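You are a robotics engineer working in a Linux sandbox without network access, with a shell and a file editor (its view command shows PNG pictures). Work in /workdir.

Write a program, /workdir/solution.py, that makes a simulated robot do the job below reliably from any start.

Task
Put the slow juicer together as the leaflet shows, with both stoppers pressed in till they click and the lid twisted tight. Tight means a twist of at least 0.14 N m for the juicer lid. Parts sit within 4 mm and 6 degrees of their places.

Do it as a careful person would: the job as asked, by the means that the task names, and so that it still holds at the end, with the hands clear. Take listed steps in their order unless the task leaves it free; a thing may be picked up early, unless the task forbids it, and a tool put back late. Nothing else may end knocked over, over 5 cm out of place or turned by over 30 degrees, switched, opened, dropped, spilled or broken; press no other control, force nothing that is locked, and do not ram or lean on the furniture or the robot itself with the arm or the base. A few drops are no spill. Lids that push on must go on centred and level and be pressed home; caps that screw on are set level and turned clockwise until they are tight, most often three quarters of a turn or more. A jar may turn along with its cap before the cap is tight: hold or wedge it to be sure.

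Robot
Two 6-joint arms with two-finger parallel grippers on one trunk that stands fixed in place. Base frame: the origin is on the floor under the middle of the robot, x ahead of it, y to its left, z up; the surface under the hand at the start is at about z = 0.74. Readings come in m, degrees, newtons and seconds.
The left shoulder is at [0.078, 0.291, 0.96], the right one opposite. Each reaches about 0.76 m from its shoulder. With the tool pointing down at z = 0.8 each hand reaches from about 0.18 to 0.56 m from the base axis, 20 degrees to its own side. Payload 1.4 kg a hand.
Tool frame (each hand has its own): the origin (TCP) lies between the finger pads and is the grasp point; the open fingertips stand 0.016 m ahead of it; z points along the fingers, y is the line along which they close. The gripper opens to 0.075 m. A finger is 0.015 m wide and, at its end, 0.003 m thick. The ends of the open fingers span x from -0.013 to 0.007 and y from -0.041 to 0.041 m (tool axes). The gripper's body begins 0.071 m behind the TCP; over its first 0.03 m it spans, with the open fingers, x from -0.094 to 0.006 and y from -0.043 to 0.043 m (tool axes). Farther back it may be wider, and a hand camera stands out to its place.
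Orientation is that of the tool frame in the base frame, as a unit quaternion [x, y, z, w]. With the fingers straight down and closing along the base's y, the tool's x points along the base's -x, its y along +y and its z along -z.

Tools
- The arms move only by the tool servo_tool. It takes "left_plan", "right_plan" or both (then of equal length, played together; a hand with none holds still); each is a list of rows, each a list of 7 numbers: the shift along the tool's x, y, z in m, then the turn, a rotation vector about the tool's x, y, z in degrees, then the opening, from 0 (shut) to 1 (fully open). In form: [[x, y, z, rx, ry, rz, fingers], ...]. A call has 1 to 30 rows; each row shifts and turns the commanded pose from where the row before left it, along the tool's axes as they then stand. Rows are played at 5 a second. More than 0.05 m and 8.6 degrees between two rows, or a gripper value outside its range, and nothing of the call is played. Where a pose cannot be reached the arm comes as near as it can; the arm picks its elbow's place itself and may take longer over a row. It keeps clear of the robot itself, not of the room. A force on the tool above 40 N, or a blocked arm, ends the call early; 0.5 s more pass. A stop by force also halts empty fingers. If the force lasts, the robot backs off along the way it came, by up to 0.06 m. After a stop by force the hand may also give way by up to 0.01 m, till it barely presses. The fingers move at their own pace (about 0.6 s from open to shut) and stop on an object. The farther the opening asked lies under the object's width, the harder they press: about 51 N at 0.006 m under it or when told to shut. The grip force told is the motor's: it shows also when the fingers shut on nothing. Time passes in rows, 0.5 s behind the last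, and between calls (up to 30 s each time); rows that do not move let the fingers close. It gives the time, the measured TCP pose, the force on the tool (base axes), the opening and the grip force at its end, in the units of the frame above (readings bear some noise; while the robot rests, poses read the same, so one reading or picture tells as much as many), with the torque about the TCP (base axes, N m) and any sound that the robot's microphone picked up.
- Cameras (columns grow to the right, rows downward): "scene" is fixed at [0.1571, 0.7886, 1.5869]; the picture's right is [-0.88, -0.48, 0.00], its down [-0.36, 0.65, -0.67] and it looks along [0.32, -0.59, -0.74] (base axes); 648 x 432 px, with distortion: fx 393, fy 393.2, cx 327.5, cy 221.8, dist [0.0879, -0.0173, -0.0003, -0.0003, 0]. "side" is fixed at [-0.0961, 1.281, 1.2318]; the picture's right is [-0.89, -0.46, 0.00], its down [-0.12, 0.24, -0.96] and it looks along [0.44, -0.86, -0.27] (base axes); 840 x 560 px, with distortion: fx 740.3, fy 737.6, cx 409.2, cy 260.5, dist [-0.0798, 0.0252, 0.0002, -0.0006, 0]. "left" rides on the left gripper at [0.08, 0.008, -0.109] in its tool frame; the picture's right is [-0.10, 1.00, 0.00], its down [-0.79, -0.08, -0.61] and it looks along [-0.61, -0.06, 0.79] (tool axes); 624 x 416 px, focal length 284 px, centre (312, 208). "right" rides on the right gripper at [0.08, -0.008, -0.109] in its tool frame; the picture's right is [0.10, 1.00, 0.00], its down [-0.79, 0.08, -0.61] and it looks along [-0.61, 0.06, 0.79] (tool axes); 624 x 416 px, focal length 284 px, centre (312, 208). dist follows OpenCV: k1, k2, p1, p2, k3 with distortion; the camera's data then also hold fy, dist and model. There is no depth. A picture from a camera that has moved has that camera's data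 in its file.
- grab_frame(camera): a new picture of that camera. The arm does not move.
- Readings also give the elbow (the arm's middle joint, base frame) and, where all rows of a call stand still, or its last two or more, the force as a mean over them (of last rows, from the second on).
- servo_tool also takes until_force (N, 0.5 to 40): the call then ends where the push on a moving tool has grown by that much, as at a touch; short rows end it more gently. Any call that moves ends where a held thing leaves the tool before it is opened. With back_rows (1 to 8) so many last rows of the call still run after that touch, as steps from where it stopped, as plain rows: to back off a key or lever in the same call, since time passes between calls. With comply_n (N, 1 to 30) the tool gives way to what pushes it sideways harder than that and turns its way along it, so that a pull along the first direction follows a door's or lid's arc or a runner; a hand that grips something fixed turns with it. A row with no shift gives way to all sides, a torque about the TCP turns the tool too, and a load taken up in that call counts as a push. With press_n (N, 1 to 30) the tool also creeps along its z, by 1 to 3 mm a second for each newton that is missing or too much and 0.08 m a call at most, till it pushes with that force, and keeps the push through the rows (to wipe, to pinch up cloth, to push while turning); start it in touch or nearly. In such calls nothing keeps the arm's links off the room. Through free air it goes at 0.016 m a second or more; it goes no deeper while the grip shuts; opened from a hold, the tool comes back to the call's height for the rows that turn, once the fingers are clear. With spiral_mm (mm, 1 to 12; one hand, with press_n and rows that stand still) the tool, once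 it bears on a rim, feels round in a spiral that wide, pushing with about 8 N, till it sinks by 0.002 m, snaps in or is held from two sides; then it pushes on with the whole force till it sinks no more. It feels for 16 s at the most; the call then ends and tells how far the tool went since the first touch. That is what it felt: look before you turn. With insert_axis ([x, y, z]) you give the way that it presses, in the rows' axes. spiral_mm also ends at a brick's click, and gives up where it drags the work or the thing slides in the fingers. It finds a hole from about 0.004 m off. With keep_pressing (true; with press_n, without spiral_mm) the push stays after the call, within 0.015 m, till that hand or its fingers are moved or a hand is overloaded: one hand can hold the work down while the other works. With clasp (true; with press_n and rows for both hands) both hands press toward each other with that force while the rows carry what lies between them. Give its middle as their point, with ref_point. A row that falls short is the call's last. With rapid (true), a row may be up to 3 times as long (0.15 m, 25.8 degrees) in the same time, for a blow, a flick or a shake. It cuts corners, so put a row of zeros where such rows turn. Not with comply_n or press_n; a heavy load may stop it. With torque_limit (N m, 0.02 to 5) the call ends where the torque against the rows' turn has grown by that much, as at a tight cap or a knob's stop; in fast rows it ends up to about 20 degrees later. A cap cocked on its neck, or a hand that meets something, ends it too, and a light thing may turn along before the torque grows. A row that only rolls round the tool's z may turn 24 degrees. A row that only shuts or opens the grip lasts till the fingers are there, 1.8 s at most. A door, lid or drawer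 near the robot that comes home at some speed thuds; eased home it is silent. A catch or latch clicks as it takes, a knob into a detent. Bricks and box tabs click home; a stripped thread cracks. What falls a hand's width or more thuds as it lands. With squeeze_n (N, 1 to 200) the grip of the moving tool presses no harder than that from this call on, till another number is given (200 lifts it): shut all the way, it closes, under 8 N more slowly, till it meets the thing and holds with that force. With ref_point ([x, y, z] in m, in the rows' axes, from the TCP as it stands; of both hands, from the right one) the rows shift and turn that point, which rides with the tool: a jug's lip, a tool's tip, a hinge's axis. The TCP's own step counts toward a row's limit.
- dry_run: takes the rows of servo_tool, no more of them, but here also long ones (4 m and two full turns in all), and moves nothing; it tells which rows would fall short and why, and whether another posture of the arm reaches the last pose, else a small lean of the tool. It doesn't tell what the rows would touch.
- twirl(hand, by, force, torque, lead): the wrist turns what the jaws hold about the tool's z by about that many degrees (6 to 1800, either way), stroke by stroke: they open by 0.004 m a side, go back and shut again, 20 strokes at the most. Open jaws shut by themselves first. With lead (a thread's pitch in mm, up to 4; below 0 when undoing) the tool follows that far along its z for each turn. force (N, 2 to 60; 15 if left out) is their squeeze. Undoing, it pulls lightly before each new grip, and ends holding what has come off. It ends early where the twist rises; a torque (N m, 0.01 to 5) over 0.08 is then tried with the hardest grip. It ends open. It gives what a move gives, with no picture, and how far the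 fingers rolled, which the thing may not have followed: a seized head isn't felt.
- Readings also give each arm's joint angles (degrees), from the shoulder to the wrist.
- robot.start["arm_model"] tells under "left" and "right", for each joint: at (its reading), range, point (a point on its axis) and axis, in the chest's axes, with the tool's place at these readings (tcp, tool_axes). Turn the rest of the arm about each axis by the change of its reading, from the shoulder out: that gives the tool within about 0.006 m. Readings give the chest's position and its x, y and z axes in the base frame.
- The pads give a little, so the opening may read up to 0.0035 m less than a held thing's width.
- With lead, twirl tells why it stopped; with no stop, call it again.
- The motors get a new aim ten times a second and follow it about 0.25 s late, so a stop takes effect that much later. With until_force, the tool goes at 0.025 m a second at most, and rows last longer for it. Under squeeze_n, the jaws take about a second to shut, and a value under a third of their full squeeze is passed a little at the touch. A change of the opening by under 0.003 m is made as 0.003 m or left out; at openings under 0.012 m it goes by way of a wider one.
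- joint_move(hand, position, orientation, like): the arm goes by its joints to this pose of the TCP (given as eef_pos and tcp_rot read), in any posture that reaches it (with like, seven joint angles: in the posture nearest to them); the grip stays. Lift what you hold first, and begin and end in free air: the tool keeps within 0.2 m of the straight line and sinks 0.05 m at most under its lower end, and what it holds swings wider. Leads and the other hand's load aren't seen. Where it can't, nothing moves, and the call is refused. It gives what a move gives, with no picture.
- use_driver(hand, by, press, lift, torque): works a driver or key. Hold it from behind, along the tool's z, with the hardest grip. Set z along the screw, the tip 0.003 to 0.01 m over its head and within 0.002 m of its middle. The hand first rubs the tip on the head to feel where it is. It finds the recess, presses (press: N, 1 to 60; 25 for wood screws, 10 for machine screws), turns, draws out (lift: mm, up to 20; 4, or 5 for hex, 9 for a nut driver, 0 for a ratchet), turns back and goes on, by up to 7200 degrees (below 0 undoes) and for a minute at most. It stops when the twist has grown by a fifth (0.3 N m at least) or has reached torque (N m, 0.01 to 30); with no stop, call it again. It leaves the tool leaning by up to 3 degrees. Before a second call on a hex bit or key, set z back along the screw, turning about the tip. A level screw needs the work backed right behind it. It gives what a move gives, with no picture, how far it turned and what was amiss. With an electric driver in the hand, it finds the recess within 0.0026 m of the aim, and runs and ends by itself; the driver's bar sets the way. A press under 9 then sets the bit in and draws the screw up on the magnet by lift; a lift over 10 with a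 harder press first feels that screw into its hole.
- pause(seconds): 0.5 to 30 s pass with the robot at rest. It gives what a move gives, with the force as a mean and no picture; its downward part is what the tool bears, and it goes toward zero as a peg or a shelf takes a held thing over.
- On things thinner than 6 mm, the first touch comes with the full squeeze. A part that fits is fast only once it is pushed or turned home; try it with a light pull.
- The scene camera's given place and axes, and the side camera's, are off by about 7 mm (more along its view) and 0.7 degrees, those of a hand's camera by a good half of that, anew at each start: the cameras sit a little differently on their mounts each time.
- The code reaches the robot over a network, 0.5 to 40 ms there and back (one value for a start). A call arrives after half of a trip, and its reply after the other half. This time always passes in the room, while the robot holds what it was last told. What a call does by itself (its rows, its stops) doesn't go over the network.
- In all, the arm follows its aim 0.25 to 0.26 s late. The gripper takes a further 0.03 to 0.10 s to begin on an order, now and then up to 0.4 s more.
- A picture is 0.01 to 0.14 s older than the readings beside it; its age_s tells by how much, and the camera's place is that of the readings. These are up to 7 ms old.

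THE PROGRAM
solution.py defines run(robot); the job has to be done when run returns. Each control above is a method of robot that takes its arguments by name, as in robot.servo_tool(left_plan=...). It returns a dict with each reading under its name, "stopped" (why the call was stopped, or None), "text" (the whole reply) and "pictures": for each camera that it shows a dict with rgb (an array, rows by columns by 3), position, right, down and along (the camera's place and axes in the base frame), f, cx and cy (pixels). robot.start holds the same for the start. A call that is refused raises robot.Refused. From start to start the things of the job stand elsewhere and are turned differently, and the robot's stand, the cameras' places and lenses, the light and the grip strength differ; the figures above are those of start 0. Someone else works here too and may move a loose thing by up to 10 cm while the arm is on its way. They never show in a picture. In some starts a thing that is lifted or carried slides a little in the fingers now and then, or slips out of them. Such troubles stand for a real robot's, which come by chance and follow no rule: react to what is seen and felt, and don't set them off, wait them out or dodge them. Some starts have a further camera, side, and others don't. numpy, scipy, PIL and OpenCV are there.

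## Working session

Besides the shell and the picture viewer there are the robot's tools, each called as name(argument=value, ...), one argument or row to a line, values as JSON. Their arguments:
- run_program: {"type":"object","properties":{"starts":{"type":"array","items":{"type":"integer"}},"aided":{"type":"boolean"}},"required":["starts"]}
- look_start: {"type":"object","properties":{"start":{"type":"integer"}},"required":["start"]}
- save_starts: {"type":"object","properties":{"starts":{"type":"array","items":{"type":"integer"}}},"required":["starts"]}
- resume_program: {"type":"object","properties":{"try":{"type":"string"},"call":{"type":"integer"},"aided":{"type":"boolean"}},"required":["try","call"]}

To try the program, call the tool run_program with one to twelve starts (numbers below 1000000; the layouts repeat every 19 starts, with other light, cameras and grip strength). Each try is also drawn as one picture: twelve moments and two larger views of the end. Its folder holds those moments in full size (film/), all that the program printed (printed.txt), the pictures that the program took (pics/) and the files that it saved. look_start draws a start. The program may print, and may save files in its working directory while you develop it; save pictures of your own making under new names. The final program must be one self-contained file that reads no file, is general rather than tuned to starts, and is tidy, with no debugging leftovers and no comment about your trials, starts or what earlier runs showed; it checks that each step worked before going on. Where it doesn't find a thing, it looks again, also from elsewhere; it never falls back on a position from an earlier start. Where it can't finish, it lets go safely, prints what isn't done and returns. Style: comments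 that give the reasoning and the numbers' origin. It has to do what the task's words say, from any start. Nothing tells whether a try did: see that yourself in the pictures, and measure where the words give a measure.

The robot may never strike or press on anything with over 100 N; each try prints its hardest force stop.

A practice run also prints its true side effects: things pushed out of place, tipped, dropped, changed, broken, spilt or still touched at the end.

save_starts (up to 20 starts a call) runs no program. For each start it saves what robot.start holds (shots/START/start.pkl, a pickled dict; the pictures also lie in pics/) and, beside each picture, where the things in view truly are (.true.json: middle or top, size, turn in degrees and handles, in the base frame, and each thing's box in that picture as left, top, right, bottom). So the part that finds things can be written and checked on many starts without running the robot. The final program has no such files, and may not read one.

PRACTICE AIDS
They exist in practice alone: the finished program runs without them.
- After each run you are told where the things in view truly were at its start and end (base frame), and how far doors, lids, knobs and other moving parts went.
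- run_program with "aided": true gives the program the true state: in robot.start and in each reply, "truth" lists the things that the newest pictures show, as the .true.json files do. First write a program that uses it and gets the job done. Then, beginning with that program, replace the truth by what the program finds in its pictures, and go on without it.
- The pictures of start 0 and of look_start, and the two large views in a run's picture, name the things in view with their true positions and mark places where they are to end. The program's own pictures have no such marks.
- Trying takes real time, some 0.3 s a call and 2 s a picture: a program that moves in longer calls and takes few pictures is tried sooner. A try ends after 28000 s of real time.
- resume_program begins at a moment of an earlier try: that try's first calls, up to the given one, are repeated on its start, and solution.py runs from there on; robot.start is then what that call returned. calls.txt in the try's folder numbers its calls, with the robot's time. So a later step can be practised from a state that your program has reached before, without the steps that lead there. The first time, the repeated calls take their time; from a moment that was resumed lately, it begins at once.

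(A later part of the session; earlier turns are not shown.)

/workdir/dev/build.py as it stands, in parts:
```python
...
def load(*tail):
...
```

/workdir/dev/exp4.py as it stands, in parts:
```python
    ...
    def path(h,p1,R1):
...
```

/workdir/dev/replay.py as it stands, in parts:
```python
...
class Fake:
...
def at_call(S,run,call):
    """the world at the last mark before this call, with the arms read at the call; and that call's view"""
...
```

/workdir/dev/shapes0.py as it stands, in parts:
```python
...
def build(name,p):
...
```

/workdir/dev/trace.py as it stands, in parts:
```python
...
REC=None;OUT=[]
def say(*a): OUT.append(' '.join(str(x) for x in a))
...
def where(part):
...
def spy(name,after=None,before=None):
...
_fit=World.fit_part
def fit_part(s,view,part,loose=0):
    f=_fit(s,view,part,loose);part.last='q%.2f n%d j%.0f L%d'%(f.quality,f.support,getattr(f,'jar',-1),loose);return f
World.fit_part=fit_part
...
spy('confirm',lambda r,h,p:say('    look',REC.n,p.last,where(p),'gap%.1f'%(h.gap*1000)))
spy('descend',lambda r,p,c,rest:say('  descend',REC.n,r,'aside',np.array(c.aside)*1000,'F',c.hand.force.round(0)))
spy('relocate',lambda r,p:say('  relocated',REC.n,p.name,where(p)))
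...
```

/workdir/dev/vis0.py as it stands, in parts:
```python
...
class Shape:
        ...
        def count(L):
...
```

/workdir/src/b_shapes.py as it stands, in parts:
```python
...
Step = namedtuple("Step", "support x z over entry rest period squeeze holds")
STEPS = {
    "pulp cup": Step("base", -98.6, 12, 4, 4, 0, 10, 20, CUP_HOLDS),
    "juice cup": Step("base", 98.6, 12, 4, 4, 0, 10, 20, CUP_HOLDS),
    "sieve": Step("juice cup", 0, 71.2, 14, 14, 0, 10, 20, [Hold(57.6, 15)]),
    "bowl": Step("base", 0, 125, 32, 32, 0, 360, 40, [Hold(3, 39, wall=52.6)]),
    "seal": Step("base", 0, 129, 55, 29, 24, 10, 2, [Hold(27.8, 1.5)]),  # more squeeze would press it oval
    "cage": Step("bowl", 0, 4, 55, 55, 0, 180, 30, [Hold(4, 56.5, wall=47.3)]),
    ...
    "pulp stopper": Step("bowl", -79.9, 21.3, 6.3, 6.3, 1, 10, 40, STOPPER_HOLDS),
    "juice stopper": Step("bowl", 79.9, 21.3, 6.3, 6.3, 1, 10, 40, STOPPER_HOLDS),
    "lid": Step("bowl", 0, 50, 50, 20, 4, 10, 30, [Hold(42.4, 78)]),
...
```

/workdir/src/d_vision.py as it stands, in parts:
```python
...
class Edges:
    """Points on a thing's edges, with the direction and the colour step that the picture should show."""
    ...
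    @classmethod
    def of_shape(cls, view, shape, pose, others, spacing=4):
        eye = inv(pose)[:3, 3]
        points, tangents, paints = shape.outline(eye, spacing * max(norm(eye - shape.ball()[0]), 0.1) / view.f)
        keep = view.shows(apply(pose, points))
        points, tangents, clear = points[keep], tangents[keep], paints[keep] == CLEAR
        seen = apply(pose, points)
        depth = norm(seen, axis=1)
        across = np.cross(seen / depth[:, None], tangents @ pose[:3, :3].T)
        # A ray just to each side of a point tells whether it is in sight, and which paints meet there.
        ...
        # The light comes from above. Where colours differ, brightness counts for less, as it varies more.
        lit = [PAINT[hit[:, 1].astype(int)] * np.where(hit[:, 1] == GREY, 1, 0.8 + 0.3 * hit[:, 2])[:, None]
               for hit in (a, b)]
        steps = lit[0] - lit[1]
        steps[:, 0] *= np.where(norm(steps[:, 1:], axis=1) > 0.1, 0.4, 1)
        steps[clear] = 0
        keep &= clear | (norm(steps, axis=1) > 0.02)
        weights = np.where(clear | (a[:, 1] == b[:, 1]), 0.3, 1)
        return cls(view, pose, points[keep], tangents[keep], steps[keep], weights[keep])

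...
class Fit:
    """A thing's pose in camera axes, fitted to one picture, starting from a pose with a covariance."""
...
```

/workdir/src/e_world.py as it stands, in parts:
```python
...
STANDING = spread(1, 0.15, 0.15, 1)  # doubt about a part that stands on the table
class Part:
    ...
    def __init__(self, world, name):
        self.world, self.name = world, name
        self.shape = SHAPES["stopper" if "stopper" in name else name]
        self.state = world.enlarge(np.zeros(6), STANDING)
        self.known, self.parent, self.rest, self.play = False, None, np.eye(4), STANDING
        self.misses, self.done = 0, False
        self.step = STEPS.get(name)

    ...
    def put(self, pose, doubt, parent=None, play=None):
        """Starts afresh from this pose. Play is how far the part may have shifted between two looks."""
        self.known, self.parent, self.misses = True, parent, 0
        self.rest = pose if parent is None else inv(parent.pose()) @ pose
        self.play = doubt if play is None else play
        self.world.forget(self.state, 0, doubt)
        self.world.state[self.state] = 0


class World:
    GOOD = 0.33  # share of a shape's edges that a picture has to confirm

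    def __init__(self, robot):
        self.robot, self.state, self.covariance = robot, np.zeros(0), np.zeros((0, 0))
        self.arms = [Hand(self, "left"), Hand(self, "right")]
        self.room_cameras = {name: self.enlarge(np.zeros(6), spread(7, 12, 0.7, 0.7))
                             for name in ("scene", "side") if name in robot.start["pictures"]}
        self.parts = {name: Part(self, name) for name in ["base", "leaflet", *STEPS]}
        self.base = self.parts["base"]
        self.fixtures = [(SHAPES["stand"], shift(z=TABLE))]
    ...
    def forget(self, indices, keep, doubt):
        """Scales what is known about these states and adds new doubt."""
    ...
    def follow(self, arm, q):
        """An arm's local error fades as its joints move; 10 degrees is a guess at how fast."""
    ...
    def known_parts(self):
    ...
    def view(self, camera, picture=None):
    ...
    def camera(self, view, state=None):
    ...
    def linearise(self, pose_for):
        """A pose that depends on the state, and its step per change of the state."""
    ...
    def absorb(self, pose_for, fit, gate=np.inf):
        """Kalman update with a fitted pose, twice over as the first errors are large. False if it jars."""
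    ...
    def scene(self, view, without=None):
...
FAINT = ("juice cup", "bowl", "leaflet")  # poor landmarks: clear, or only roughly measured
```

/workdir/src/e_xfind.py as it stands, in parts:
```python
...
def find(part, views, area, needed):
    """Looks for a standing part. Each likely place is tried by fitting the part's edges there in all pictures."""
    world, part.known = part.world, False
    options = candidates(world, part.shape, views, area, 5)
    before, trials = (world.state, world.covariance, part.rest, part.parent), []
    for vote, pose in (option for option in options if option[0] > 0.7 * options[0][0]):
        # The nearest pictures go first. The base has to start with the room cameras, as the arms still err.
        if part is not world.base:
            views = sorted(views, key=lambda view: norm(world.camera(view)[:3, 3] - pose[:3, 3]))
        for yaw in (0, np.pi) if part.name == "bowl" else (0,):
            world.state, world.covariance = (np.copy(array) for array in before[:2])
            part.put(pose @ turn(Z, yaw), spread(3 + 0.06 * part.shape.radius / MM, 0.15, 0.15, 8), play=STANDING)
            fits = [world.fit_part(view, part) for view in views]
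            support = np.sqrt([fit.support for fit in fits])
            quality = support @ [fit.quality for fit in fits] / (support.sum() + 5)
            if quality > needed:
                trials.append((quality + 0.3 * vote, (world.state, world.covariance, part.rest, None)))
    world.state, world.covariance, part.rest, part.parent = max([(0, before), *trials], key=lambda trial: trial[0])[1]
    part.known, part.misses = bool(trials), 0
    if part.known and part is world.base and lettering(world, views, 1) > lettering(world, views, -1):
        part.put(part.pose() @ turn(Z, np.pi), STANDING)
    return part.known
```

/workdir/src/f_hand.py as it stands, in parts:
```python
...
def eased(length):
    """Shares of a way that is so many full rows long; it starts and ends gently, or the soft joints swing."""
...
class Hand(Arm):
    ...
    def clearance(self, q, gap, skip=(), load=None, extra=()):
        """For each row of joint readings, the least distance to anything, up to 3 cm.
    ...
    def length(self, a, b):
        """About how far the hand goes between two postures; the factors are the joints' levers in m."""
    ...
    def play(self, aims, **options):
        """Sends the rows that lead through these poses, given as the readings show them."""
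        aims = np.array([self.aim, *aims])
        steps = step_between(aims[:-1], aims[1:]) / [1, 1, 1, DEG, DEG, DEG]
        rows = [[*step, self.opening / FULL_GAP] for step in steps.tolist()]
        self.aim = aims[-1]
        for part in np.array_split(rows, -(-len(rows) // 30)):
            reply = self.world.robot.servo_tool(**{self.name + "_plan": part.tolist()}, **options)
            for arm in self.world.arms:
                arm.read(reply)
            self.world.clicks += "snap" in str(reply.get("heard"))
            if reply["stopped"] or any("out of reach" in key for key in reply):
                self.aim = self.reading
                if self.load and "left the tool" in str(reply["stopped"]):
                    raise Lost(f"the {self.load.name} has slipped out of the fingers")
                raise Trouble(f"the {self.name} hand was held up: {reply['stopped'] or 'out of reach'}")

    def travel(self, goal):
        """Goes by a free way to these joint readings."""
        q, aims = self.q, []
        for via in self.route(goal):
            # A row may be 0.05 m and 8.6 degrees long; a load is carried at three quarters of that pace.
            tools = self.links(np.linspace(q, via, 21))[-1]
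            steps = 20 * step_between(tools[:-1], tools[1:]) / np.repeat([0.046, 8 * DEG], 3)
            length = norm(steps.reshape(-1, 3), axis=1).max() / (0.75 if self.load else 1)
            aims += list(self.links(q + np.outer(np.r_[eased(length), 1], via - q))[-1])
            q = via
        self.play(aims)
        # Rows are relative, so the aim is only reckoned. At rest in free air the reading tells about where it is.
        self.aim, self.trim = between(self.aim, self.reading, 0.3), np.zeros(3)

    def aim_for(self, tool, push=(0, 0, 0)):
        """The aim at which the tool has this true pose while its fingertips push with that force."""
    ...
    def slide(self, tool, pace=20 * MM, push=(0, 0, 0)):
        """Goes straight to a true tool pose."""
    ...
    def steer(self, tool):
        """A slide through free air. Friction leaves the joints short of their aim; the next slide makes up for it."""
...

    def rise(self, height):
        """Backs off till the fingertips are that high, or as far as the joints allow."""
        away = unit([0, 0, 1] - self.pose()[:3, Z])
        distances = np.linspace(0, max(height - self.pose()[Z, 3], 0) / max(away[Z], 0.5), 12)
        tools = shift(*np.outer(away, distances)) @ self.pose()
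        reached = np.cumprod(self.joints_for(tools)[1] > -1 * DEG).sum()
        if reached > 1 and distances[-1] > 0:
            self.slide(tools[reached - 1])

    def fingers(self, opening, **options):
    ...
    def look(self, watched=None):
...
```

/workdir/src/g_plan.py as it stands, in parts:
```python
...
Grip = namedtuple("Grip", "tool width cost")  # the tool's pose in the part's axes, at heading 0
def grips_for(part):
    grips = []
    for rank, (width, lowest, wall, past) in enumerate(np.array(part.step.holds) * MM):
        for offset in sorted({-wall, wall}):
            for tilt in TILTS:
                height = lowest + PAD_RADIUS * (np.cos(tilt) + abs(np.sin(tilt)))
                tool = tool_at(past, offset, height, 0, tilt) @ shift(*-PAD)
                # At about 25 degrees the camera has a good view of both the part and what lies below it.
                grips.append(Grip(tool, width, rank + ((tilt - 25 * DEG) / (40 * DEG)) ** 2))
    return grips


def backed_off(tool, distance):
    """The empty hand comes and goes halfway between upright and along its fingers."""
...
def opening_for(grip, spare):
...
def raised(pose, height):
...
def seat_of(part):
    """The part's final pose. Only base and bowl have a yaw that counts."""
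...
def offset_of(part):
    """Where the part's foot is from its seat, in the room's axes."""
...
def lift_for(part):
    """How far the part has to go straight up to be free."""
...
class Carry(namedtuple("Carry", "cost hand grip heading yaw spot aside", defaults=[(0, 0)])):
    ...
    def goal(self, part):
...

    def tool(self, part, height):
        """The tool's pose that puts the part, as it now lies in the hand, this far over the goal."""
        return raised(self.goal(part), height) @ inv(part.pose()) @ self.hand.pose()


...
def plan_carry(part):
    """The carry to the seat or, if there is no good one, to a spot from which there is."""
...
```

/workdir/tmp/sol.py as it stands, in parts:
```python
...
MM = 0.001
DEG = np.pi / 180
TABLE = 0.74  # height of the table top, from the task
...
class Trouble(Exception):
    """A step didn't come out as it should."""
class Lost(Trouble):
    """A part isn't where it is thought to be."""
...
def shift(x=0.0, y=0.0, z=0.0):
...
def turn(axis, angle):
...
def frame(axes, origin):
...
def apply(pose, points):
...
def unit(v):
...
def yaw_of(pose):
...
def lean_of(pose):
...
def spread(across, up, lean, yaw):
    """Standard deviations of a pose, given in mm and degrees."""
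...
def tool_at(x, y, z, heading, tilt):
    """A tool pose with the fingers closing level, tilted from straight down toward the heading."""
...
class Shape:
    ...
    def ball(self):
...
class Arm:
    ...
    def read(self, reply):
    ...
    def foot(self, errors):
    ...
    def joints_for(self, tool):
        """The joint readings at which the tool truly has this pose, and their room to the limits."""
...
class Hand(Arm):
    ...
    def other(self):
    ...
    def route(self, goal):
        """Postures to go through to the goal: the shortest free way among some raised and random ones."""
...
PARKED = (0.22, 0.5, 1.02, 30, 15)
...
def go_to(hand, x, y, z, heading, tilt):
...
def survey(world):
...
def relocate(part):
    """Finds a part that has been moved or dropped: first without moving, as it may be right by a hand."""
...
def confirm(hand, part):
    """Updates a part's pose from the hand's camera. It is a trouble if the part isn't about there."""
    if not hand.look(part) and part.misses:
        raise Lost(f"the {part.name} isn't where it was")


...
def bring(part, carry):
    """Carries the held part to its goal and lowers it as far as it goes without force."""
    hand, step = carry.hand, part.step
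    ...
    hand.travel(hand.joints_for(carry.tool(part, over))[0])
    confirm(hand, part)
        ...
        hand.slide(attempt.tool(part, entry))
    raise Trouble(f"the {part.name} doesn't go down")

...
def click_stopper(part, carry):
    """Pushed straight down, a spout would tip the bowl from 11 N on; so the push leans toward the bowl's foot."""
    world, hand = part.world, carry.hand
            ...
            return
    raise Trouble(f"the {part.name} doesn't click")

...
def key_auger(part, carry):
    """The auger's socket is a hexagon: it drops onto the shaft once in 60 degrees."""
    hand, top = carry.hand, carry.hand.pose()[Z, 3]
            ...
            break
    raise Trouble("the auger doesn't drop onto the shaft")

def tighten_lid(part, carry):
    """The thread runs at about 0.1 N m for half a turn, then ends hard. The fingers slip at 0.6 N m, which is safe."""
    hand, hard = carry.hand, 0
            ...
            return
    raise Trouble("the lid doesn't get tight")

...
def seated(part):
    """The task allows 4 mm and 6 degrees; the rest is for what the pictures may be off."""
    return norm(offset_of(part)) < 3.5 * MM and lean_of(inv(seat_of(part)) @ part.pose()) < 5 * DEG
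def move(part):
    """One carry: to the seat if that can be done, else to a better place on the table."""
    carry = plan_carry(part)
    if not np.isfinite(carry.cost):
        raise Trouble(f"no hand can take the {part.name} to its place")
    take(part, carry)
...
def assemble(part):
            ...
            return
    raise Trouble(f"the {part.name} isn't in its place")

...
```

```bash
cd /workdir && python3 - <<'E'
def sub(f,a,b,n=1):
    s=open(f).read();assert s.count(a)>=1,(f,a);open(f,'w').write(s.replace(a,b,n))
sub('src/f_hand.py','''                self.aim = self.reading
                if self.load and "left the tool" in str(reply["stopped"]):
                    raise Lost(f"the {self.load.name} has slipped out of the fingers")
                raise Trouble(f"the {self.name} hand was held up: {reply['stopped'] or 'out of reach'}")
''','''                self.aim = self.reading
                if "left the tool" in str(reply["stopped"]):
                    raise Lost("a part has slipped out of the fingers")
                if reply["stopped"]:
                    raise Trouble(reply["stopped"])
                return
''')
sub('src/f_hand.py','''        self.play(aims)
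''','''        self.play(aims)
        if self.length(self.q, goal) > 0.05:
            raise Trouble(f"the {self.name} hand is held up on its way")
''')
sub('src/g_plan.py','''                grips.append(Grip(tool, width, rank + ((tilt - 25 * DEG) / (40 * DEG)) ** 2))''','''                cost = rank + ((tilt - 25 * DEG) / (40 * DEG)) ** 2
                grips.append(Grip(tool, width, cost + random.uniform(0, 2 * part.failures)))''')
sub('src/g_plan.py','''    grips = []
''','''    grips, random = [], np.random.default_rng(part.failures)  # after a failure, other grips get their chance
''')
sub('src/e_world.py',"        self.misses, self.done = 0, False\n","        self.failures, self.done = 0, False\n")
sub('src/e_world.py',"self.known, self.parent, self.misses = True, parent, 0","self.known, self.parent = True, parent")
sub('src/e_xfind.py',"part.known, part.misses = bool(trials), 0","part.known = bool(trials)")
s=open('src/e_world.py').read()
a=s.index('    def fit_part(');b=s.index('FAINT = ')
s=s[:a]+'''    def fit_part(self, view, part, loose=0, shaded=False):
        """Looks for a part near where it is thought to be; it may have shifted by loose times its play.

        In deep shade the paints can't be trusted, and any edge has to do."""
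        def pose_for(state):
            return inv(self.camera(view, state)) @ part.pose(state)

        def edges_at(pose, spacing):
            return Edges.of_shape(view, part.shape, pose, others, spacing, shaded)

        if view.arm:
            self.follow(view.arm, view.q)
        others = self.scene(view, part)
        pose, rates = self.linearise(pose_for)
        doubt = rates @ self.covariance @ rates.T + np.diag((spread(0.3, 0.3, 0.3, 0.3) + loose * part.play) ** 2)
        fit = Fit(edges_at, pose, doubt)
        fit.good = fit.quality > (self.GOOD_IN_SHADE if shaded else self.GOOD)
        if fit.good and not self.absorb(pose_for, fit, 25):
            fit.good = False
            if loose:
                self.forget(part.state, 1, loose * part.play)
                fit.good = self.absorb(pose_for, fit, 40)
        return fit

    def study(self, view, watched=None):
        """Updates everything from one picture, the largest landmarks first. Returns the watched part's fit."""
        to_camera = inv(self.camera(view))

        def size(part):
            middle, radius = part.shape.ball()
            middle = apply(to_camera @ part.pose(), middle)
            off_axis = np.arccos(unit(middle)[Z]) - np.arcsin(min(radius / norm(middle), 1))
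            return radius / norm(middle) * (off_axis < 50 * DEG) * (0.3 if part.name in FAINT else 1)

        for part in sorted(self.known_parts(), key=size, reverse=True):
            if part is not watched and size(part) > 0.02:
                self.fit_part(view, part)
        fit = None
        for loose, shaded in ((1, False), (3, False), (0, True)) if watched else ():
            fit = self.fit_part(view, watched, loose, shaded)
            if fit.good:
                break
        return fit


'''+s[b:]
s=s.replace("    GOOD = 0.33  # share of a shape's edges that a picture has to confirm\n","    GOOD, GOOD_IN_SHADE = 0.33, 0.4  # share of a shape's edges that a picture has to confirm\n")
open('src/e_world.py','w').write(s)
sub('src/d_vision.py',"def of_shape(cls, view, shape, pose, others, spacing=4):","def of_shape(cls, view, shape, pose, others, spacing, any_colour):")
sub('src/d_vision.py',"        return cls(view, pose, points[keep], tangents[keep], steps[keep], weights[keep])","        return cls(view, pose, points[keep], tangents[keep], steps[keep] * (not any_colour), weights[keep])")
sub('dev/trace.py',"def fit_part(s,view,part,loose=0):\n    f=_fit(s,view,part,loose);part.last='q%.2f n%d j%.0f L%d'%(f.quality,f.support,getattr(f,'jar',-1),loose);return f","def fit_part(s,view,part,loose=0,shaded=False):\n    f=_fit(s,view,part,loose,shaded);part.last='q%.2f n%d j%.0f L%d%s'%(f.quality,f.support,getattr(f,'jar',-1),loose,'S'*shaded);return f")
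E
cat > dev/t11.py <<'E'
from replay import *
import build,time;S=build.load('aid');from sol import *
from view import *
ims=[]
for run,call,name in(('019_start42',290,'pulp stopper'),('019_start42',288,'pulp stopper'),('019_start42',305,'pulp stopper'),('019_start42',136,'seal'),('019_start40',206,'auger')):
  for off in (0,.02,.05):
    W,v,d=at_call(S,run,call);p=W.parts[name];W.study(v);p.rest=shift(off*.6,off*.8)@p.rest;out=''
    for l,sh in((1,0),(3,0),(0,1)):
        st=W.state.copy(),W.covariance.copy();f=W.fit_part(v,p,l,sh);W.state,W.covariance=st;out+=' | q%.2f n%d %s'%(f.quality,f.support,f.good)
    print(run,call,off,out)
E
OMP_NUM_THREADS=1 timeout 300 python3 dev/t11.py
```

```text
019_start42 290 0  | q0.21 n43 False | q0.21 n43 False | q0.66 n43 True
019_start42 290 0.02  | q0.08 n34 False | q0.17 n42 False | q0.33 n33 False
019_start42 290 0.05  | q0.05 n21 False | q0.08 n21 False | q0.33 n20 False
019_start42 288 0  | q0.48 n59 True | q0.48 n59 True | q0.76 n59 True
019_start42 288 0.02  | q0.06 n49 False | q0.39 n56 True | q0.36 n49 False
019_start42 288 0.05  | q0.02 n36 False | q0.03 n37 False | q0.37 n35 False
019_start42 305 0  | q0.17 n44 False | q0.18 n44 False | q0.69 n44 True
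019_start42 305 0.02  | q0.10 n30 False | q0.06 n40 False | q0.38 n29 False
019_start42 305 0.05  | q0.02 n20 False | q0.02 n20 False | q0.37 n21 False
019_start42 136 0  | q0.00 n0 False | q0.00 n0 False | q0.00 n0 False
019_start42 136 0.02  | q0.00 n0 False | q0.00 n0 False | q0.00 n0 False
019_start42 136 0.05  | q0.00 n38 False | q0.00 n38 False | q0.07 n38 False
019_start40 206 0  | q0.78 n36 True | q0.78 n36 True | q0.89 n36 True
019_start40 206 0.02  | q0.10 n39 False | q0.14 n39 False | q0.15 n39 False
019_start40 206 0.05  | q0.00 n45 False | q0.00 n44 False | q0.05 n45 False
```

```bash
cd /workdir && sed -i 's/GOOD, GOOD_IN_SHADE = 0.33, 0.4 /GOOD, GOOD_IN_SHADE = 0.33, 0.52 /' src/e_world.py && cat > src/i_job.py <<'E'

# ---------------------------------------------------------------------------
# Taking, carrying and leaving a part.
# ---------------------------------------------------------------------------

IN_HAND = spread(1.5, 1.5, 1.5, 1.5)  # how far a part may shift as the fingers shut or open


def confirm(hand, part):
    """Updates a standing part's pose from the hand's camera, which may also show that it has gone."""
    fit = hand.look(part)
    if fit.support > 15 and not fit.good:
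        raise Lost(f"the {part.name} isn't where it was")


def confirm_held(hand, part):
    """Updates a held part's pose. It may have slid a good way, or out of the fingers."""
    if hand.gap < 1.2 * MM:  # the thinnest wall reads 2.5 mm
        raise Lost(f"the {part.name} isn't in the fingers")
    if not hand.look(part).good:
        hand.world.fit_part(hand.world.view(hand.name), part, 7)


def take(part, carry):
    hand = carry.hand
    go_to(hand.other, *PARKED)
    hand.opening = opening_for(carry.grip, 9 * MM)
    hand.travel(hand.joints_for(backed_off(carry.grasp(part), 50 * MM))[0])
    # Someone may move the part up to the last moment, so there is a look before each move and before the grip.
    for distances in (24,), (9, 0):
        confirm(hand, part)
        for distance in distances:
            hand.steer(backed_off(carry.grasp(part), distance * MM))
    confirm(hand, part)
    if hand.line_up(carry.grasp(part), 1.5 * MM) > 4 * MM:
        raise Trouble(f"the {hand.name} hand doesn't get to the {part.name}")
    lift = lift_for(part)
    hand.fingers(0, squeeze_n=part.step.squeeze)
    part.put(part.pose(), IN_HAND, hand)
    hand.load = part
    hand.slide(raised(hand.pose(), lift))
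    confirm_held(hand, part)


def descend(part, carry, rest):
    """Lowers the held part to that height over its goal. False if it is held up sooner.

    The force reading is mostly friction, so a touch is told by the tool staying behind. In steps of 6 mm the
    soft arm then presses with some 10 N."""
    start, end = carry.height(part), rest - 1.5 * MM
    for height in np.linspace(start, end, int(np.ceil(abs(start - end) / (6 * MM))) + 1)[1:]:
        carry.hand.slide(carry.tool(part, height))
        if carry.height(part) > height + 4.5 * MM:
            break
    confirm_held(carry.hand, part)
    return carry.height(part) < rest + 2.5 * MM


# Where a part is tried if it is held up on a rim, in mm from where its seat is seen. The fits leave 1 to 2 mm.
TRIES = [(0, 0), (0, 0)] + [(radius * np.cos(angle), radius * np.sin(angle)) for radius, count in ((1.8, 5), (3.6, 9))
                            for angle in np.arange(count) * 4 * np.pi / count]


def bring(part, carry):
    """Carries the held part to its goal and lowers it as far as it goes without force."""
    hand, step = carry.hand, part.step
    over, entry, rest = np.array([step.over, step.entry, step.rest] if carry.spot is None else [20, 3, 0]) * MM
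    hand.travel(hand.joints_for(carry.tool(part, over + 15 * MM))[0])
    confirm_held(hand, part)
    hand.steer(carry.tool(part, entry + 11 * MM))
    for x, y in TRIES:
        attempt = carry._replace(aside=(x * MM, y * MM))
        hand.steer(attempt.tool(part, entry + 7 * MM))
        confirm_held(hand, part)
        hand.line_up(attempt.tool(part, entry + 3 * MM), 1 * MM, level=True)
        if descend(part, attempt, rest):
            return
        entry = min(entry, carry.height(part))
        hand.slide(raised(hand.pose(), 6 * MM))
    raise Trouble(f"the {part.name} doesn't go down")


def let_go(part, carry):
    hand, pose = carry.hand, part.pose()
    hand.slide(hand.pose())  # takes off what push is left
    hand.fingers(opening_for(carry.grip, 5 * MM))
    hand.load = None
    if carry.spot is None:
        part.put(pose, spread(1.5, 2.5, 1.5, 1.5), part.world.parts[part.step.support], spread(1, 1, 1, 1))
    else:
        part.put(shift(*pose[:2, 3], TABLE) @ turn(Z, yaw_of(pose)), spread(2, 0.15, 0.15, 2), play=STANDING)


# ---------------------------------------------------------------------------
# The parts that need more than setting down.
# ---------------------------------------------------------------------------

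FINGER_CORNER = np.array([5.5, 0, 16.5]) * MM  # the fingertips' edge that is lowest when the tool is tilted


def push_seal_home(part, carry):
    """Squeezed, the seal jams on the shaft. So it is let go there, and pressed over the shaft's collar from above.

    That takes some 10 N. It gives where it is pressed, so the fingertips, astride the shaft, go all round it."""
    hand, top = carry.hand, carry.height(part) + 4 * MM
    let_go(part, carry)
    attitude = frame(hand.pose()[:3, :3], (0, 0, 0))
    ahead = np.cross(attitude[:3, Y], [0, 0, 1])

    def on_ring(along, height):
        place = apply(seat_of(part), [0, 0, part.shape.height + height]) + along * ahead
        return shift(*place) @ attitude @ shift(*-FINGER_CORNER)

    hand.steer(on_ring(0, top))
    hand.fingers(17 * MM)  # each fingertip over the middle of the ring's wall
    if hand.gap > 21 * MM:
        raise Trouble("the fingers have caught the seal")
    part.put(raised(seat_of(part), 4 * MM), spread(0.5, 4, 4, 1), part.parent, spread(0.5, 3, 4, 1))
    for along in np.array([0, 6, -6]) * MM:
        hand.line_up(on_ring(along, top), 1 * MM, level=True)
        hand.slide(on_ring(along, 2 * MM), pace=4 * MM)
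        hand.slide(on_ring(along, 0), pace=4 * MM, push=(0, 0, -14))
        top = 11 * MM  # over the ring even where it still lies on the collar
        hand.slide(on_ring(along, top))
    part.put(seat_of(part), spread(0.5, 3, 4, 1), part.parent, spread(0.5, 2, 3, 1))


def click_stopper(part, carry):
    """Pushed straight down, a spout would tip the bowl from 11 N on; so the push leans toward the bowl's foot."""
    world, hand = part.world, carry.hand
    clicks = world.clicks
    way = 0.6 * unit((world.parts["bowl"].pose() - seat_of(part))[:3, 3] * [1, 1, 0]) - [0, 0, 1]
    for force in 14, 20, 26, 32:
        hand.slide(carry.tool(part, 0), pace=3 * MM, push=force * way)
        if world.clicks > clicks:
            return
    raise Trouble(f"the {part.name} doesn't click")


def strokes(part, carry, stride, push, count):
    """Turns the held part clockwise under a light push and yields at each stride; regrips where the arm ends."""
    hand = carry.hand
    grasp = inv(shift(*part.pose()[:3, 3])) @ hand.pose()
    part.put(part.pose(), IN_HAND, part.world.parts[part.step.support])

    def tool(angle):
        return shift(*part.pose()[:3, 3]) @ turn(Z, -angle) @ grasp

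    angles = np.arange(-30, 31) * 5 * DEG
    q, room = hand.joints_for(tool(angles))
    barred = angles[(room < 1 * DEG) | (hand.clearance(q, opening_for(carry.grip, 5 * MM)) < 1 * MM)]
    first, last = barred[barred < 0].max(initial=angles[0]) + 5 * DEG, barred[barred > 0].min(initial=angles[-1]) - 5 * DEG
    start = 0
    for _ in range(count):
        for angle in np.linspace(start, last, int(np.ceil((last - start) / stride)) + 1):
            hand.slide(tool(angle), push=(0, 0, -push))
            yield
        hand.slide(hand.pose())
        hand.fingers(opening_for(carry.grip, 5 * MM))
        hand.play(hand.aim_for(tool(angle)) for angle in last + (first - last) * eased((last - first) / (5 * DEG)))
        hand.look(part)
        hand.line_up(tool(first), 1.5 * MM)
        hand.fingers(0, squeeze_n=part.step.squeeze)
        start = first


def key_auger(part, carry):
    """The auger's socket is a hexagon: it drops onto the shaft once in 60 degrees."""
    hand, top = carry.hand, carry.hand.pose()[Z, 3]
    grasp = part.pose()[:3, 3] - hand.pose()[:3, 3]
    for _ in strokes(part, carry, 7 * DEG, 6, 4):
        if hand.pose()[Z, 3] < top - 4 * MM:
            part.put(raised(part.pose(), hand.pose()[Z, 3] + grasp[Z] - part.pose()[Z, 3]), IN_HAND, hand)
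            carry = carry._replace(yaw=yaw_of(inv(seat_of(part)) @ part.pose()))
            descend(part, carry, 0)
            hand.slide(carry.tool(part, 0), push=(0, 0, -10))
            return
    raise Trouble("the auger doesn't drop onto the shaft")


def tighten_lid(part, carry):
    """The thread runs at about 0.1 N m for half a turn, then ends hard. The fingers slip at 0.6 N m, which is safe."""
    hand, hard = carry.hand, 0
    for _ in strokes(part, carry, 20 * DEG, 3, 10):
        twist = hand.torque + np.cross(hand.pose()[:3, 3] - part.pose()[:3, 3], hand.force)
        # Twice in a row, and with room over the 0.14 N m asked for the joints' friction of some 0.15 N m.
        hard = hard + 1 if twist[Z] > 0.35 else 0
        if hard == 2:
            part.put(seat_of(part), IN_HAND, hand)
            return
    raise Trouble("the lid doesn't get tight")


FINISH = {"seal": push_seal_home, "auger": key_auger, "pulp stopper": click_stopper, "juice stopper": click_stopper,
          "lid": tighten_lid}


# ---------------------------------------------------------------------------
# The job.
# ---------------------------------------------------------------------------

def seated(part):
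    """The task allows 4 mm and 6 degrees; the rest is for what the pictures may be off."""
    return norm(offset_of(part)) < 3.5 * MM and lean_of(inv(seat_of(part)) @ part.pose()) < 5 * DEG


def move(part):
    """One carry: to the seat if that can be done, else to a better place on the table."""
    carry = plan_carry(part)
    if not np.isfinite(carry.cost):
        raise Trouble(f"no hand can take the {part.name} to its place")
    take(part, carry)
    bring(part, carry)
    if carry.spot is None and part.name in FINISH:
        FINISH[part.name](part, carry)
    if carry.hand.load:
        let_go(part, carry)
    carry.hand.slide(backed_off(carry.hand.pose(), 50 * MM))
    confirm(carry.hand, part)
    part.done = carry.spot is None and seated(part)


def assemble(part):
    for _ in range(6):
        try:
            move(part)
        except Lost:
            for hand in part.world.arms:
                if hand.load:
                    hand.load = None
                    hand.fingers(hand.gap + 10 * MM)
            relocate(part)
        if part.done:
            return
    raise Trouble(f"the {part.name} isn't in its place")


def run(robot):
    world = World(robot)
    survey(world)
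    for name in STEPS:
        assemble(world.parts[name])
    for hand in world.arms:
        go_to(hand, *PARKED)
E
python3 - <<'E'
def sub(f,a,b,n=1):
    s=open(f).read();assert s.count(a)>=1,(f,a);open(f,'w').write(s.replace(a,b,n))
sub('src/f_hand.py','''    def rise(''','''    def line_up(self, tool, within, level=False):
        """Steers to a pose, if need be a few times. Returns by how much it is missed, with level only sideways."""
        for _ in range(3):
            missed = norm(self.steer(tool)[:3 - level])
            if missed < within:
                break
        return missed

    def rise(''')
sub('src/g_plan.py','''    def tool(self, part, height):''','''    def height(self, part):
        return part.pose()[Z, 3] - self.goal(part)[Z, 3]

    def tool(self, part, height):''')
sub('src/b_shapes.py','''Step("base", 0, 129, 55, 29, 24, 10, 2,''','''Step("base", 0, 129, 55, 29, 20, 10, 2,''')
sub('dev/trace.py',"spy('descend'","spy('confirm_held',lambda r,h,p:say('    held',REC.n,p.last,where(p),'gap%.1f'%(h.gap*1000)))\nspy('descend'")
E
python3 dev/build.py aid rec trace
```

```text
1803 lines
```

run_program(
  starts=[38,40,42,46,41,43],
  aided=true,
)

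```text
start 38: the program ran to its end; ended at 0 s after 0 calls; force stops 0; side effects: none; picture: runs/021_start38/film.png
truly, at the start (base frame, m): juicer base middle [0.589, 0.145, 0.818], turned -80.0 degrees; juice cup middle [0.389, -0.37, 0.783], turned 37.0 degrees; pulp cup middle [0.348, 0.374, 0.783], turned 19.0 degrees; cup sieve middle [0.416, 0.01, 0.752], turned -77.0 degrees; juicer bowl middle [0.642, 0.453, 0.769], turned -129.0 degrees; shaft seal middle [0.369, -0.072, 0.744], turned -175.0 degrees; wiper cage middle [0.454, 0.376, 0.773], turned -88.0 degrees; juicing screen middle [0.441, 0.55, 0.779], turned 132.0 degrees; auger middle [0.385, 0.232, 0.784], turned -171.0 degrees; hopper middle [0.531, -0.33, 0.762], turned -109.0 degrees; pusher middle [0.494, -0.144, 0.788], turned 0.0 degrees; spout stopper middle [0.431, 0.075, 0.75], turned -13.0 degrees; spout stopper middle [0.328, 0.063, 0.75], turned -126.0 degrees; juicer lid middle [0.62, -0.164, 0.792], turned -167.0 degrees
truly, at the end (base frame, m): juicer base middle [0.589, 0.145, 0.818], turned -80.0 degrees; juice cup middle [0.389, -0.37, 0.783], turned 37.0 degrees; pulp cup middle [0.348, 0.374, 0.783], turned 19.0 degrees; cup sieve middle [0.416, 0.01, 0.752], turned -77.0 degrees; juicer bowl middle [0.642, 0.453, 0.769], turned -129.0 degrees; shaft seal middle [0.369, -0.072, 0.744], turned -175.0 degrees; wiper cage middle [0.454, 0.376, 0.773], turned -88.0 degrees; juicing screen middle [0.441, 0.55, 0.779], turned 132.0 degrees; auger middle [0.385, 0.232, 0.784], turned -171.0 degrees; hopper middle [0.531, -0.33, 0.762], turned -109.0 degrees; pusher middle [0.494, -0.144, 0.788], turned 0.0 degrees; spout stopper middle [0.431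, 0.075, 0.75], turned -13.0 degrees; spout stopper middle [0.328, 0.063, 0.75], turned -126.0 degrees; juicer lid middle [0.62, -0.164, 0.792], turned -167.0 degrees
[0 the left hand finds no free way]
calls 0 real 0 cpu 0

start 40: the program ran to its end; ended at 0 s after 0 calls; force stops 0; side effects: none; picture: runs/021_start40/film.png
truly, at the start (base frame, m): juicer base middle [0.427, -0.013, 0.818], turned 178.0 degrees; juice cup middle [0.338, -0.319, 0.783], turned -7.0 degrees; pulp cup middle [0.233, 0.068, 0.783], turned -161.0 degrees; cup sieve middle [0.394, -0.155, 0.752], turned 126.0 degrees; juicer bowl middle [0.57, 0.186, 0.769], turned 164.0 degrees; shaft seal middle [0.232, -0.115, 0.744], turned 64.0 degrees; wiper cage middle [0.371, 0.178, 0.773], turned -109.0 degrees; juicing screen middle [0.257, 0.319, 0.779], turned 79.0 degrees; auger middle [0.222, -0.224, 0.784], turned -154.0 degrees; hopper middle [0.415, -0.494, 0.762], turned 29.0 degrees; pusher middle [0.529, -0.512, 0.788], turned 108.0 degrees; spout stopper middle [0.289, -0.456, 0.75], turned 8.0 degrees; spout stopper middle [0.24, -0.374, 0.75], turned 159.0 degrees; juicer lid middle [0.456, -0.285, 0.792], turned -169.0 degrees
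truly, at the end (base frame, m): juicer base middle [0.427, -0.013, 0.818], turned 178.0 degrees; juice cup middle [0.338, -0.319, 0.783], turned -7.0 degrees; pulp cup middle [0.233, 0.068, 0.783], turned -161.0 degrees; cup sieve middle [0.394, -0.155, 0.752], turned 126.0 degrees; juicer bowl middle [0.57, 0.186, 0.769], turned 164.0 degrees; shaft seal middle [0.232, -0.115, 0.744], turned 64.0 degrees; wiper cage middle [0.371, 0.178, 0.773], turned -109.0 degrees; juicing screen middle [0.257, 0.319, 0.779], turned 79.0 degrees; auger middle [0.222, -0.224, 0.784], turned -154.0 degrees; hopper middle [0.415, -0.494, 0.762], turned 29.0 degrees; pusher middle [0.529, -0.512, 0.788], turned 108.0 degrees; spout stopper middle [0.289, -0.456, 0.75], turned 8.0 degrees; spout stopper middle [0.24, -0.374, 0.75], turned 159.0 degrees; juicer lid middle [0.456, -0.285, 0.792], turned -169.0 degrees
[0 the left hand finds no free way]
calls 0 real 0 cpu 0

start 42: the program ran to its end; ended at 0 s after 0 calls; force stops 0; side effects: none; picture: runs/021_start42/film.png
truly, at the start (base frame, m): juicer base middle [0.497, 0.002, 0.818], turned -98.0 degrees; juice cup middle [0.268, -0.164, 0.783], turned -89.0 degrees; pulp cup middle [0.318, 0.107, 0.783], turned 165.0 degrees; cup sieve middle [0.341, -0.293, 0.752], turned -97.0 degrees; juicer bowl middle [0.554, 0.313, 0.769], turned -12.0 degrees; shaft seal middle [0.315, -0.086, 0.744], turned 168.0 degrees; wiper cage middle [0.353, 0.253, 0.773], turned -81.0 degrees; juicing screen middle [0.342, 0.417, 0.779], turned 113.0 degrees; auger middle [0.495, -0.375, 0.784], turned -95.0 degrees; hopper middle [0.27, -0.387, 0.762], turned -87.0 degrees; pusher middle [0.289, -0.016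, 0.788], turned 177.0 degrees; spout stopper middle [0.371, -0.071, 0.75], turned 48.0 degrees; spout stopper middle [0.367, -0.119, 0.75], turned -19.0 degrees; juicer lid middle [0.512, -0.252, 0.792], turned 100.0 degrees
truly, at the end (base frame, m): juicer base middle [0.497, 0.002, 0.818], turned -98.0 degrees; juice cup middle [0.268, -0.164, 0.783], turned -89.0 degrees; pulp cup middle [0.318, 0.107, 0.783], turned 165.0 degrees; cup sieve middle [0.341, -0.293, 0.752], turned -97.0 degrees; juicer bowl middle [0.554, 0.313, 0.769], turned -12.0 degrees; shaft seal middle [0.315, -0.086, 0.744], turned 168.0 degrees; wiper cage middle [0.353, 0.253, 0.773], turned -81.0 degrees; juicing screen middle [0.342, 0.417, 0.779], turned 113.0 degrees; auger middle [0.495, -0.375, 0.784], turned -95.0 degrees; hopper middle [0.27, -0.387, 0.762], turned -87.0 degrees; pusher middle [0.289, -0.016, 0.788], turned 177.0 degrees; spout stopper middle [0.371, -0.071, 0.75], turned 48.0 degrees; spout stopper middle [0.367, -0.119, 0.75], turned -19.0 degrees; juicer lid middle [0.512, -0.252, 0.792], turned 100.0 degrees
[0 the left hand finds no free way]
calls 0 real 0 cpu 0

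start 46: the program ran to its end; ended at 0 s after 0 calls; force stops 0; side effects: none; picture: runs/021_start46/film.png
truly, at the start (base frame, m): juicer base middle [0.456, 0.019, 0.818], turned -65.0 degrees; juice cup middle [0.344, -0.51, 0.783], turned 75.0 degrees; pulp cup middle [0.259, 0.089, 0.783], turned -17.0 degrees; cup sieve middle [0.255, -0.06, 0.752], turned -23.0 degrees; juicer bowl middle [0.59, 0.328, 0.769], turned -89.0 degrees; shaft seal middle [0.216, 0.021, 0.744], turned 12.0 degrees; wiper cage middle [0.252, 0.265, 0.773], turned 131.0 degrees; juicing screen middle [0.421, 0.32, 0.779], turned 70.0 degrees; auger middle [0.394, -0.393, 0.784], turned -71.0 degrees; hopper middle [0.521, -0.418, 0.762], turned -48.0 degrees; pusher middle [0.249, -0.227, 0.788], turned -7.0 degrees; spout stopper middle [0.184, -0.056, 0.75], turned -20.0 degrees; spout stopper middle [0.225, -0.409, 0.75], turned -111.0 degrees; juicer lid middle [0.414, -0.248, 0.792], turned 77.0 degrees
truly, at the end (base frame, m): juicer base middle [0.456, 0.019, 0.818], turned -65.0 degrees; juice cup middle [0.344, -0.51, 0.783], turned 75.0 degrees; pulp cup middle [0.259, 0.089, 0.783], turned -17.0 degrees; cup sieve middle [0.255, -0.06, 0.752], turned -23.0 degrees; juicer bowl middle [0.59, 0.328, 0.769], turned -89.0 degrees; shaft seal middle [0.216, 0.021, 0.744], turned 12.0 degrees; wiper cage middle [0.252, 0.265, 0.773], turned 131.0 degrees; juicing screen middle [0.421, 0.32, 0.779], turned 70.0 degrees; auger middle [0.394, -0.393, 0.784], turned -71.0 degrees; hopper middle [0.521, -0.418, 0.762], turned -48.0 degrees; pusher middle [0.249, -0.227, 0.788], turned -7.0 degrees; spout stopper middle [0.184, -0.056, 0.75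], turned -20.0 degrees; spout stopper middle [0.225, -0.409, 0.75], turned -111.0 degrees; juicer lid middle [0.414, -0.248, 0.792], turned 77.0 degrees
[0 the left hand finds no free way]
calls 0 real 0 cpu 0

start 41: the program ran to its end; ended at 0 s after 0 calls; force stops 0; side effects: none; picture: runs/021_start41/film.png
truly, at the start (base frame, m): juicer base middle [0.591, 0.053, 0.818], turned 81.0 degrees; juice cup middle [0.537, -0.389, 0.783], turned 9.0 degrees; pulp cup middle [0.364, 0.409, 0.783], turned 143.0 degrees; cup sieve middle [0.365, 0.072, 0.752], turned 155.0 degrees; juicer bowl middle [0.635, 0.39, 0.769], turned 83.0 degrees; shaft seal middle [0.396, 0.172, 0.744], turned 93.0 degrees; wiper cage middle [0.472, 0.267, 0.773], turned 1.0 degrees; juicing screen middle [0.488, 0.419, 0.779], turned -59.0 degrees; auger middle [0.411, -0.051, 0.784], turned -10.0 degrees; hopper middle [0.674, -0.428, 0.762], turned 18.0 degrees; pusher middle [0.482, -0.238, 0.788], turned -87.0 degrees; spout stopper middle [0.457, 0.132, 0.75], turned 123.0 degrees; spout stopper middle [0.37, -0.132, 0.75], turned 34.0 degrees; juicer lid middle [0.655, -0.26, 0.792], turned 88.0 degrees
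truly, at the end (base frame, m): juicer base middle [0.591, 0.053, 0.818], turned 81.0 degrees; juice cup middle [0.537, -0.389, 0.783], turned 9.0 degrees; pulp cup middle [0.364, 0.409, 0.783], turned 143.0 degrees; cup sieve middle [0.365, 0.072, 0.752], turned 155.0 degrees; juicer bowl middle [0.635, 0.39, 0.769], turned 83.0 degrees; shaft seal middle [0.396, 0.172, 0.744], turned 93.0 degrees; wiper cage middle [0.472, 0.267, 0.773], turned 1.0 degrees; juicing screen middle [0.488, 0.419, 0.779], turned -59.0 degrees; auger middle [0.411, -0.051, 0.784], turned -10.0 degrees; hopper middle [0.674, -0.428, 0.762], turned 18.0 degrees; pusher middle [0.482, -0.238, 0.788], turned -87.0 degrees; spout stopper middle [0.457, 0.132, 0.75], turned 123.0 degrees; spout stopper middle [0.37, -0.132, 0.75], turned 34.0 degrees; juicer lid middle [0.655, -0.26, 0.792], turned 88.0 degrees
[0 the left hand finds no free way]
calls 0 real 0 cpu 0

start 43: the program ran to its end; ended at 0 s after 0 calls; force stops 0; side effects: none; picture: runs/021_start43/film.png
truly, at the start (base frame, m): juicer base middle [0.49, 0.11, 0.818], turned 1.0 degrees; juice cup middle [0.311, -0.396, 0.783], turned 150.0 degrees; pulp cup middle [0.204, 0.214, 0.783], turned -94.0 degrees; cup sieve middle [0.27, 0.073, 0.752], turned -157.0 degrees; juicer bowl middle [0.554, 0.325, 0.769], turned 171.0 degrees; shaft seal middle [0.2, -0.026, 0.744], turned 122.0 degrees; wiper cage middle [0.304, 0.252, 0.773], turned -89.0 degrees; juicing screen middle [0.242, 0.396, 0.779], turned -152.0 degrees; auger middle [0.274, -0.27, 0.784], turned 81.0 degrees; hopper middle [0.512, -0.36, 0.762], turned -1.0 degrees; pusher middle [0.53, -0.256, 0.788], turned 153.0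 degrees; spout stopper middle [0.314, 0.161, 0.75], turned -65.0 degrees; spout stopper middle [0.401, 0.002, 0.75], turned 139.0 degrees; juicer lid middle [0.453, -0.114, 0.792], turned -4.0 degrees
truly, at the end (base frame, m): juicer base middle [0.49, 0.11, 0.818], turned 1.0 degrees; juice cup middle [0.311, -0.396, 0.783], turned 150.0 degrees; pulp cup middle [0.204, 0.214, 0.783], turned -94.0 degrees; cup sieve middle [0.27, 0.073, 0.752], turned -157.0 degrees; juicer bowl middle [0.554, 0.325, 0.769], turned 171.0 degrees; shaft seal middle [0.2, -0.026, 0.744], turned 122.0 degrees; wiper cage middle [0.304, 0.252, 0.773], turned -89.0 degrees; juicing screen middle [0.242, 0.396, 0.779], turned -152.0 degrees; auger middle [0.274, -0.27, 0.784], turned 81.0 degrees; hopper middle [0.512, -0.36, 0.762], turned -1.0 degrees; pusher middle [0.53, -0.256, 0.788], turned 153.0 degrees; spout stopper middle [0.314, 0.161, 0.75], turned -65.0 degrees; spout stopper middle [0.401, 0.002, 0.75], turned 139.0 degrees; juicer lid middle [0.453, -0.114, 0.792], turned -4.0 degrees
[0 the left hand finds no free way]
calls 0 real 0 cpu 0
```

```bash
cd /workdir && cat > dev/t14.py <<'E'
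from replay import *
import build,time;S=build.load('aid');from sol import *
d=pickle.load(open('runs/019_start38/log.pkl','rb'));W=World(Fake(d['start']));h=W.arms[0]
x,y,z,a,b=PARKED;g=h.joints_for(tool_at(x,y,z,a*DEG,b*DEG))[0]
print(h.clearance(np.linspace(h.q,g,12),.075)*1000)
print(h.route(g))
E
python3 dev/t14.py 2>&1 | tail -5; sed -n '/def distance/,/^def make/p' src/b_shapes.py; grep -n margin src/*.py
```

```text
    print(h.route(g))
          ~~~~~~~^^^
  File "/workdir/tmp/sol.py", line 1095, in route
    raise NoWay(f"the {self.name} hand finds no free way")
sol.NoWay: the left hand finds no free way
    def distance(self, points):
        """How far the points are from the surface; turned surfaces are looked up by radius and height."""
        if self.cones and not self.fields:
            size = ((np.array([self.height + 2 * self.FAR, self.radius + self.FAR])) / self.CELL).astype(int)
            for axis in {cone[0] for cone in self.cones}:
                drawing = np.ones(size, np.uint8)
                for _, *ends, _, _ in (cone for cone in self.cones if cone[0] == axis):
                    cells = np.round((np.reshape(ends, (2, 2)) + [0, self.FAR]) / self.CELL).astype(int)
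                    cv2.line(drawing, *map(tuple, cells.tolist()), 0)
                self.fields[axis] = cv2.distanceTransform(drawing, cv2.DIST_L2, 5) * self.CELL
        nearest = np.full(len(points), self.FAR)
        for axis, field in self.fields.items():
            row = np.clip((points[:, 2] + self.FAR) / self.CELL + 0.5, 0, field.shape[0] - 1)
            column = np.minimum(np.hypot(points[:, 0] - axis, points[:, 1]) / self.CELL + 0.5, field.shape[1] - 1)
            nearest = np.minimum(nearest, field[row.astype(int), column.astype(int)])
        for (low, high), _ in self.boxes:
            nearest = np.minimum(nearest, norm(points - np.clip(points, low, high), axis=1))
        return nearest - self.margin


def make_shapes():
src/b_shapes.py:19:    def __init__(self, lean=0, yaws=(0,), margin=0):
src/b_shapes.py:24:        self.margin = margin * MM  # how much farther the hands keep off it
src/b_shapes.py:66:        bounds = np.array([self.skin.min(0) - self.margin, self.skin.max(0) + self.margin])
src/b_shapes.py:155:        return nearest - self.margin
src/b_shapes.py:204:        "stand": (Shape(margin=20).box(BLACK, (-85, 155), (-435, 435), (58, 130))
```

```bash
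cd /workdir && python3 dev/t14.py 2>&1 | head -3; cat >> dev/t14.py <<'E'
E
python3 - <<'E'
import sys;sys.path.insert(0,'/workdir/dev')
from replay import *
import build,time;S=build.load('aid');from sol import *
d=pickle.load(open('/workdir/runs/019_start38/log.pkl','rb'));W=World(Fake(d['start']));h=W.arms[0]
x,y,z,a,b=PARKED;g=h.joints_for(tool_at(x,y,z,a*DEG,b*DEG))[0]
W.fixtures=[];print(h.clearance(np.linspace(h.q,g,12),.075)*1000)
for p in W.parts.values(): p.known=False
print(h.q/DEG,g/DEG, h.other.q/DEG)
E
```

```text
[10. 10. 10. 10. 10. 10. 10. 10. 10. 10. 10. 10.]
Traceback (most recent call last):
  File "/workdir/dev/t14.py", line 6, in <module>
[30. 30. 30. 30. 30. 30. 30. 30. 30. 30. 30. 30.]
[26.   7.2 91.3 81.4 89.8 25.9] [-50.9  -6.5 100.8  71.6  85.2 -20.4] [-26.4   5.1  94.2  80.5  90.4 -26.2]
```

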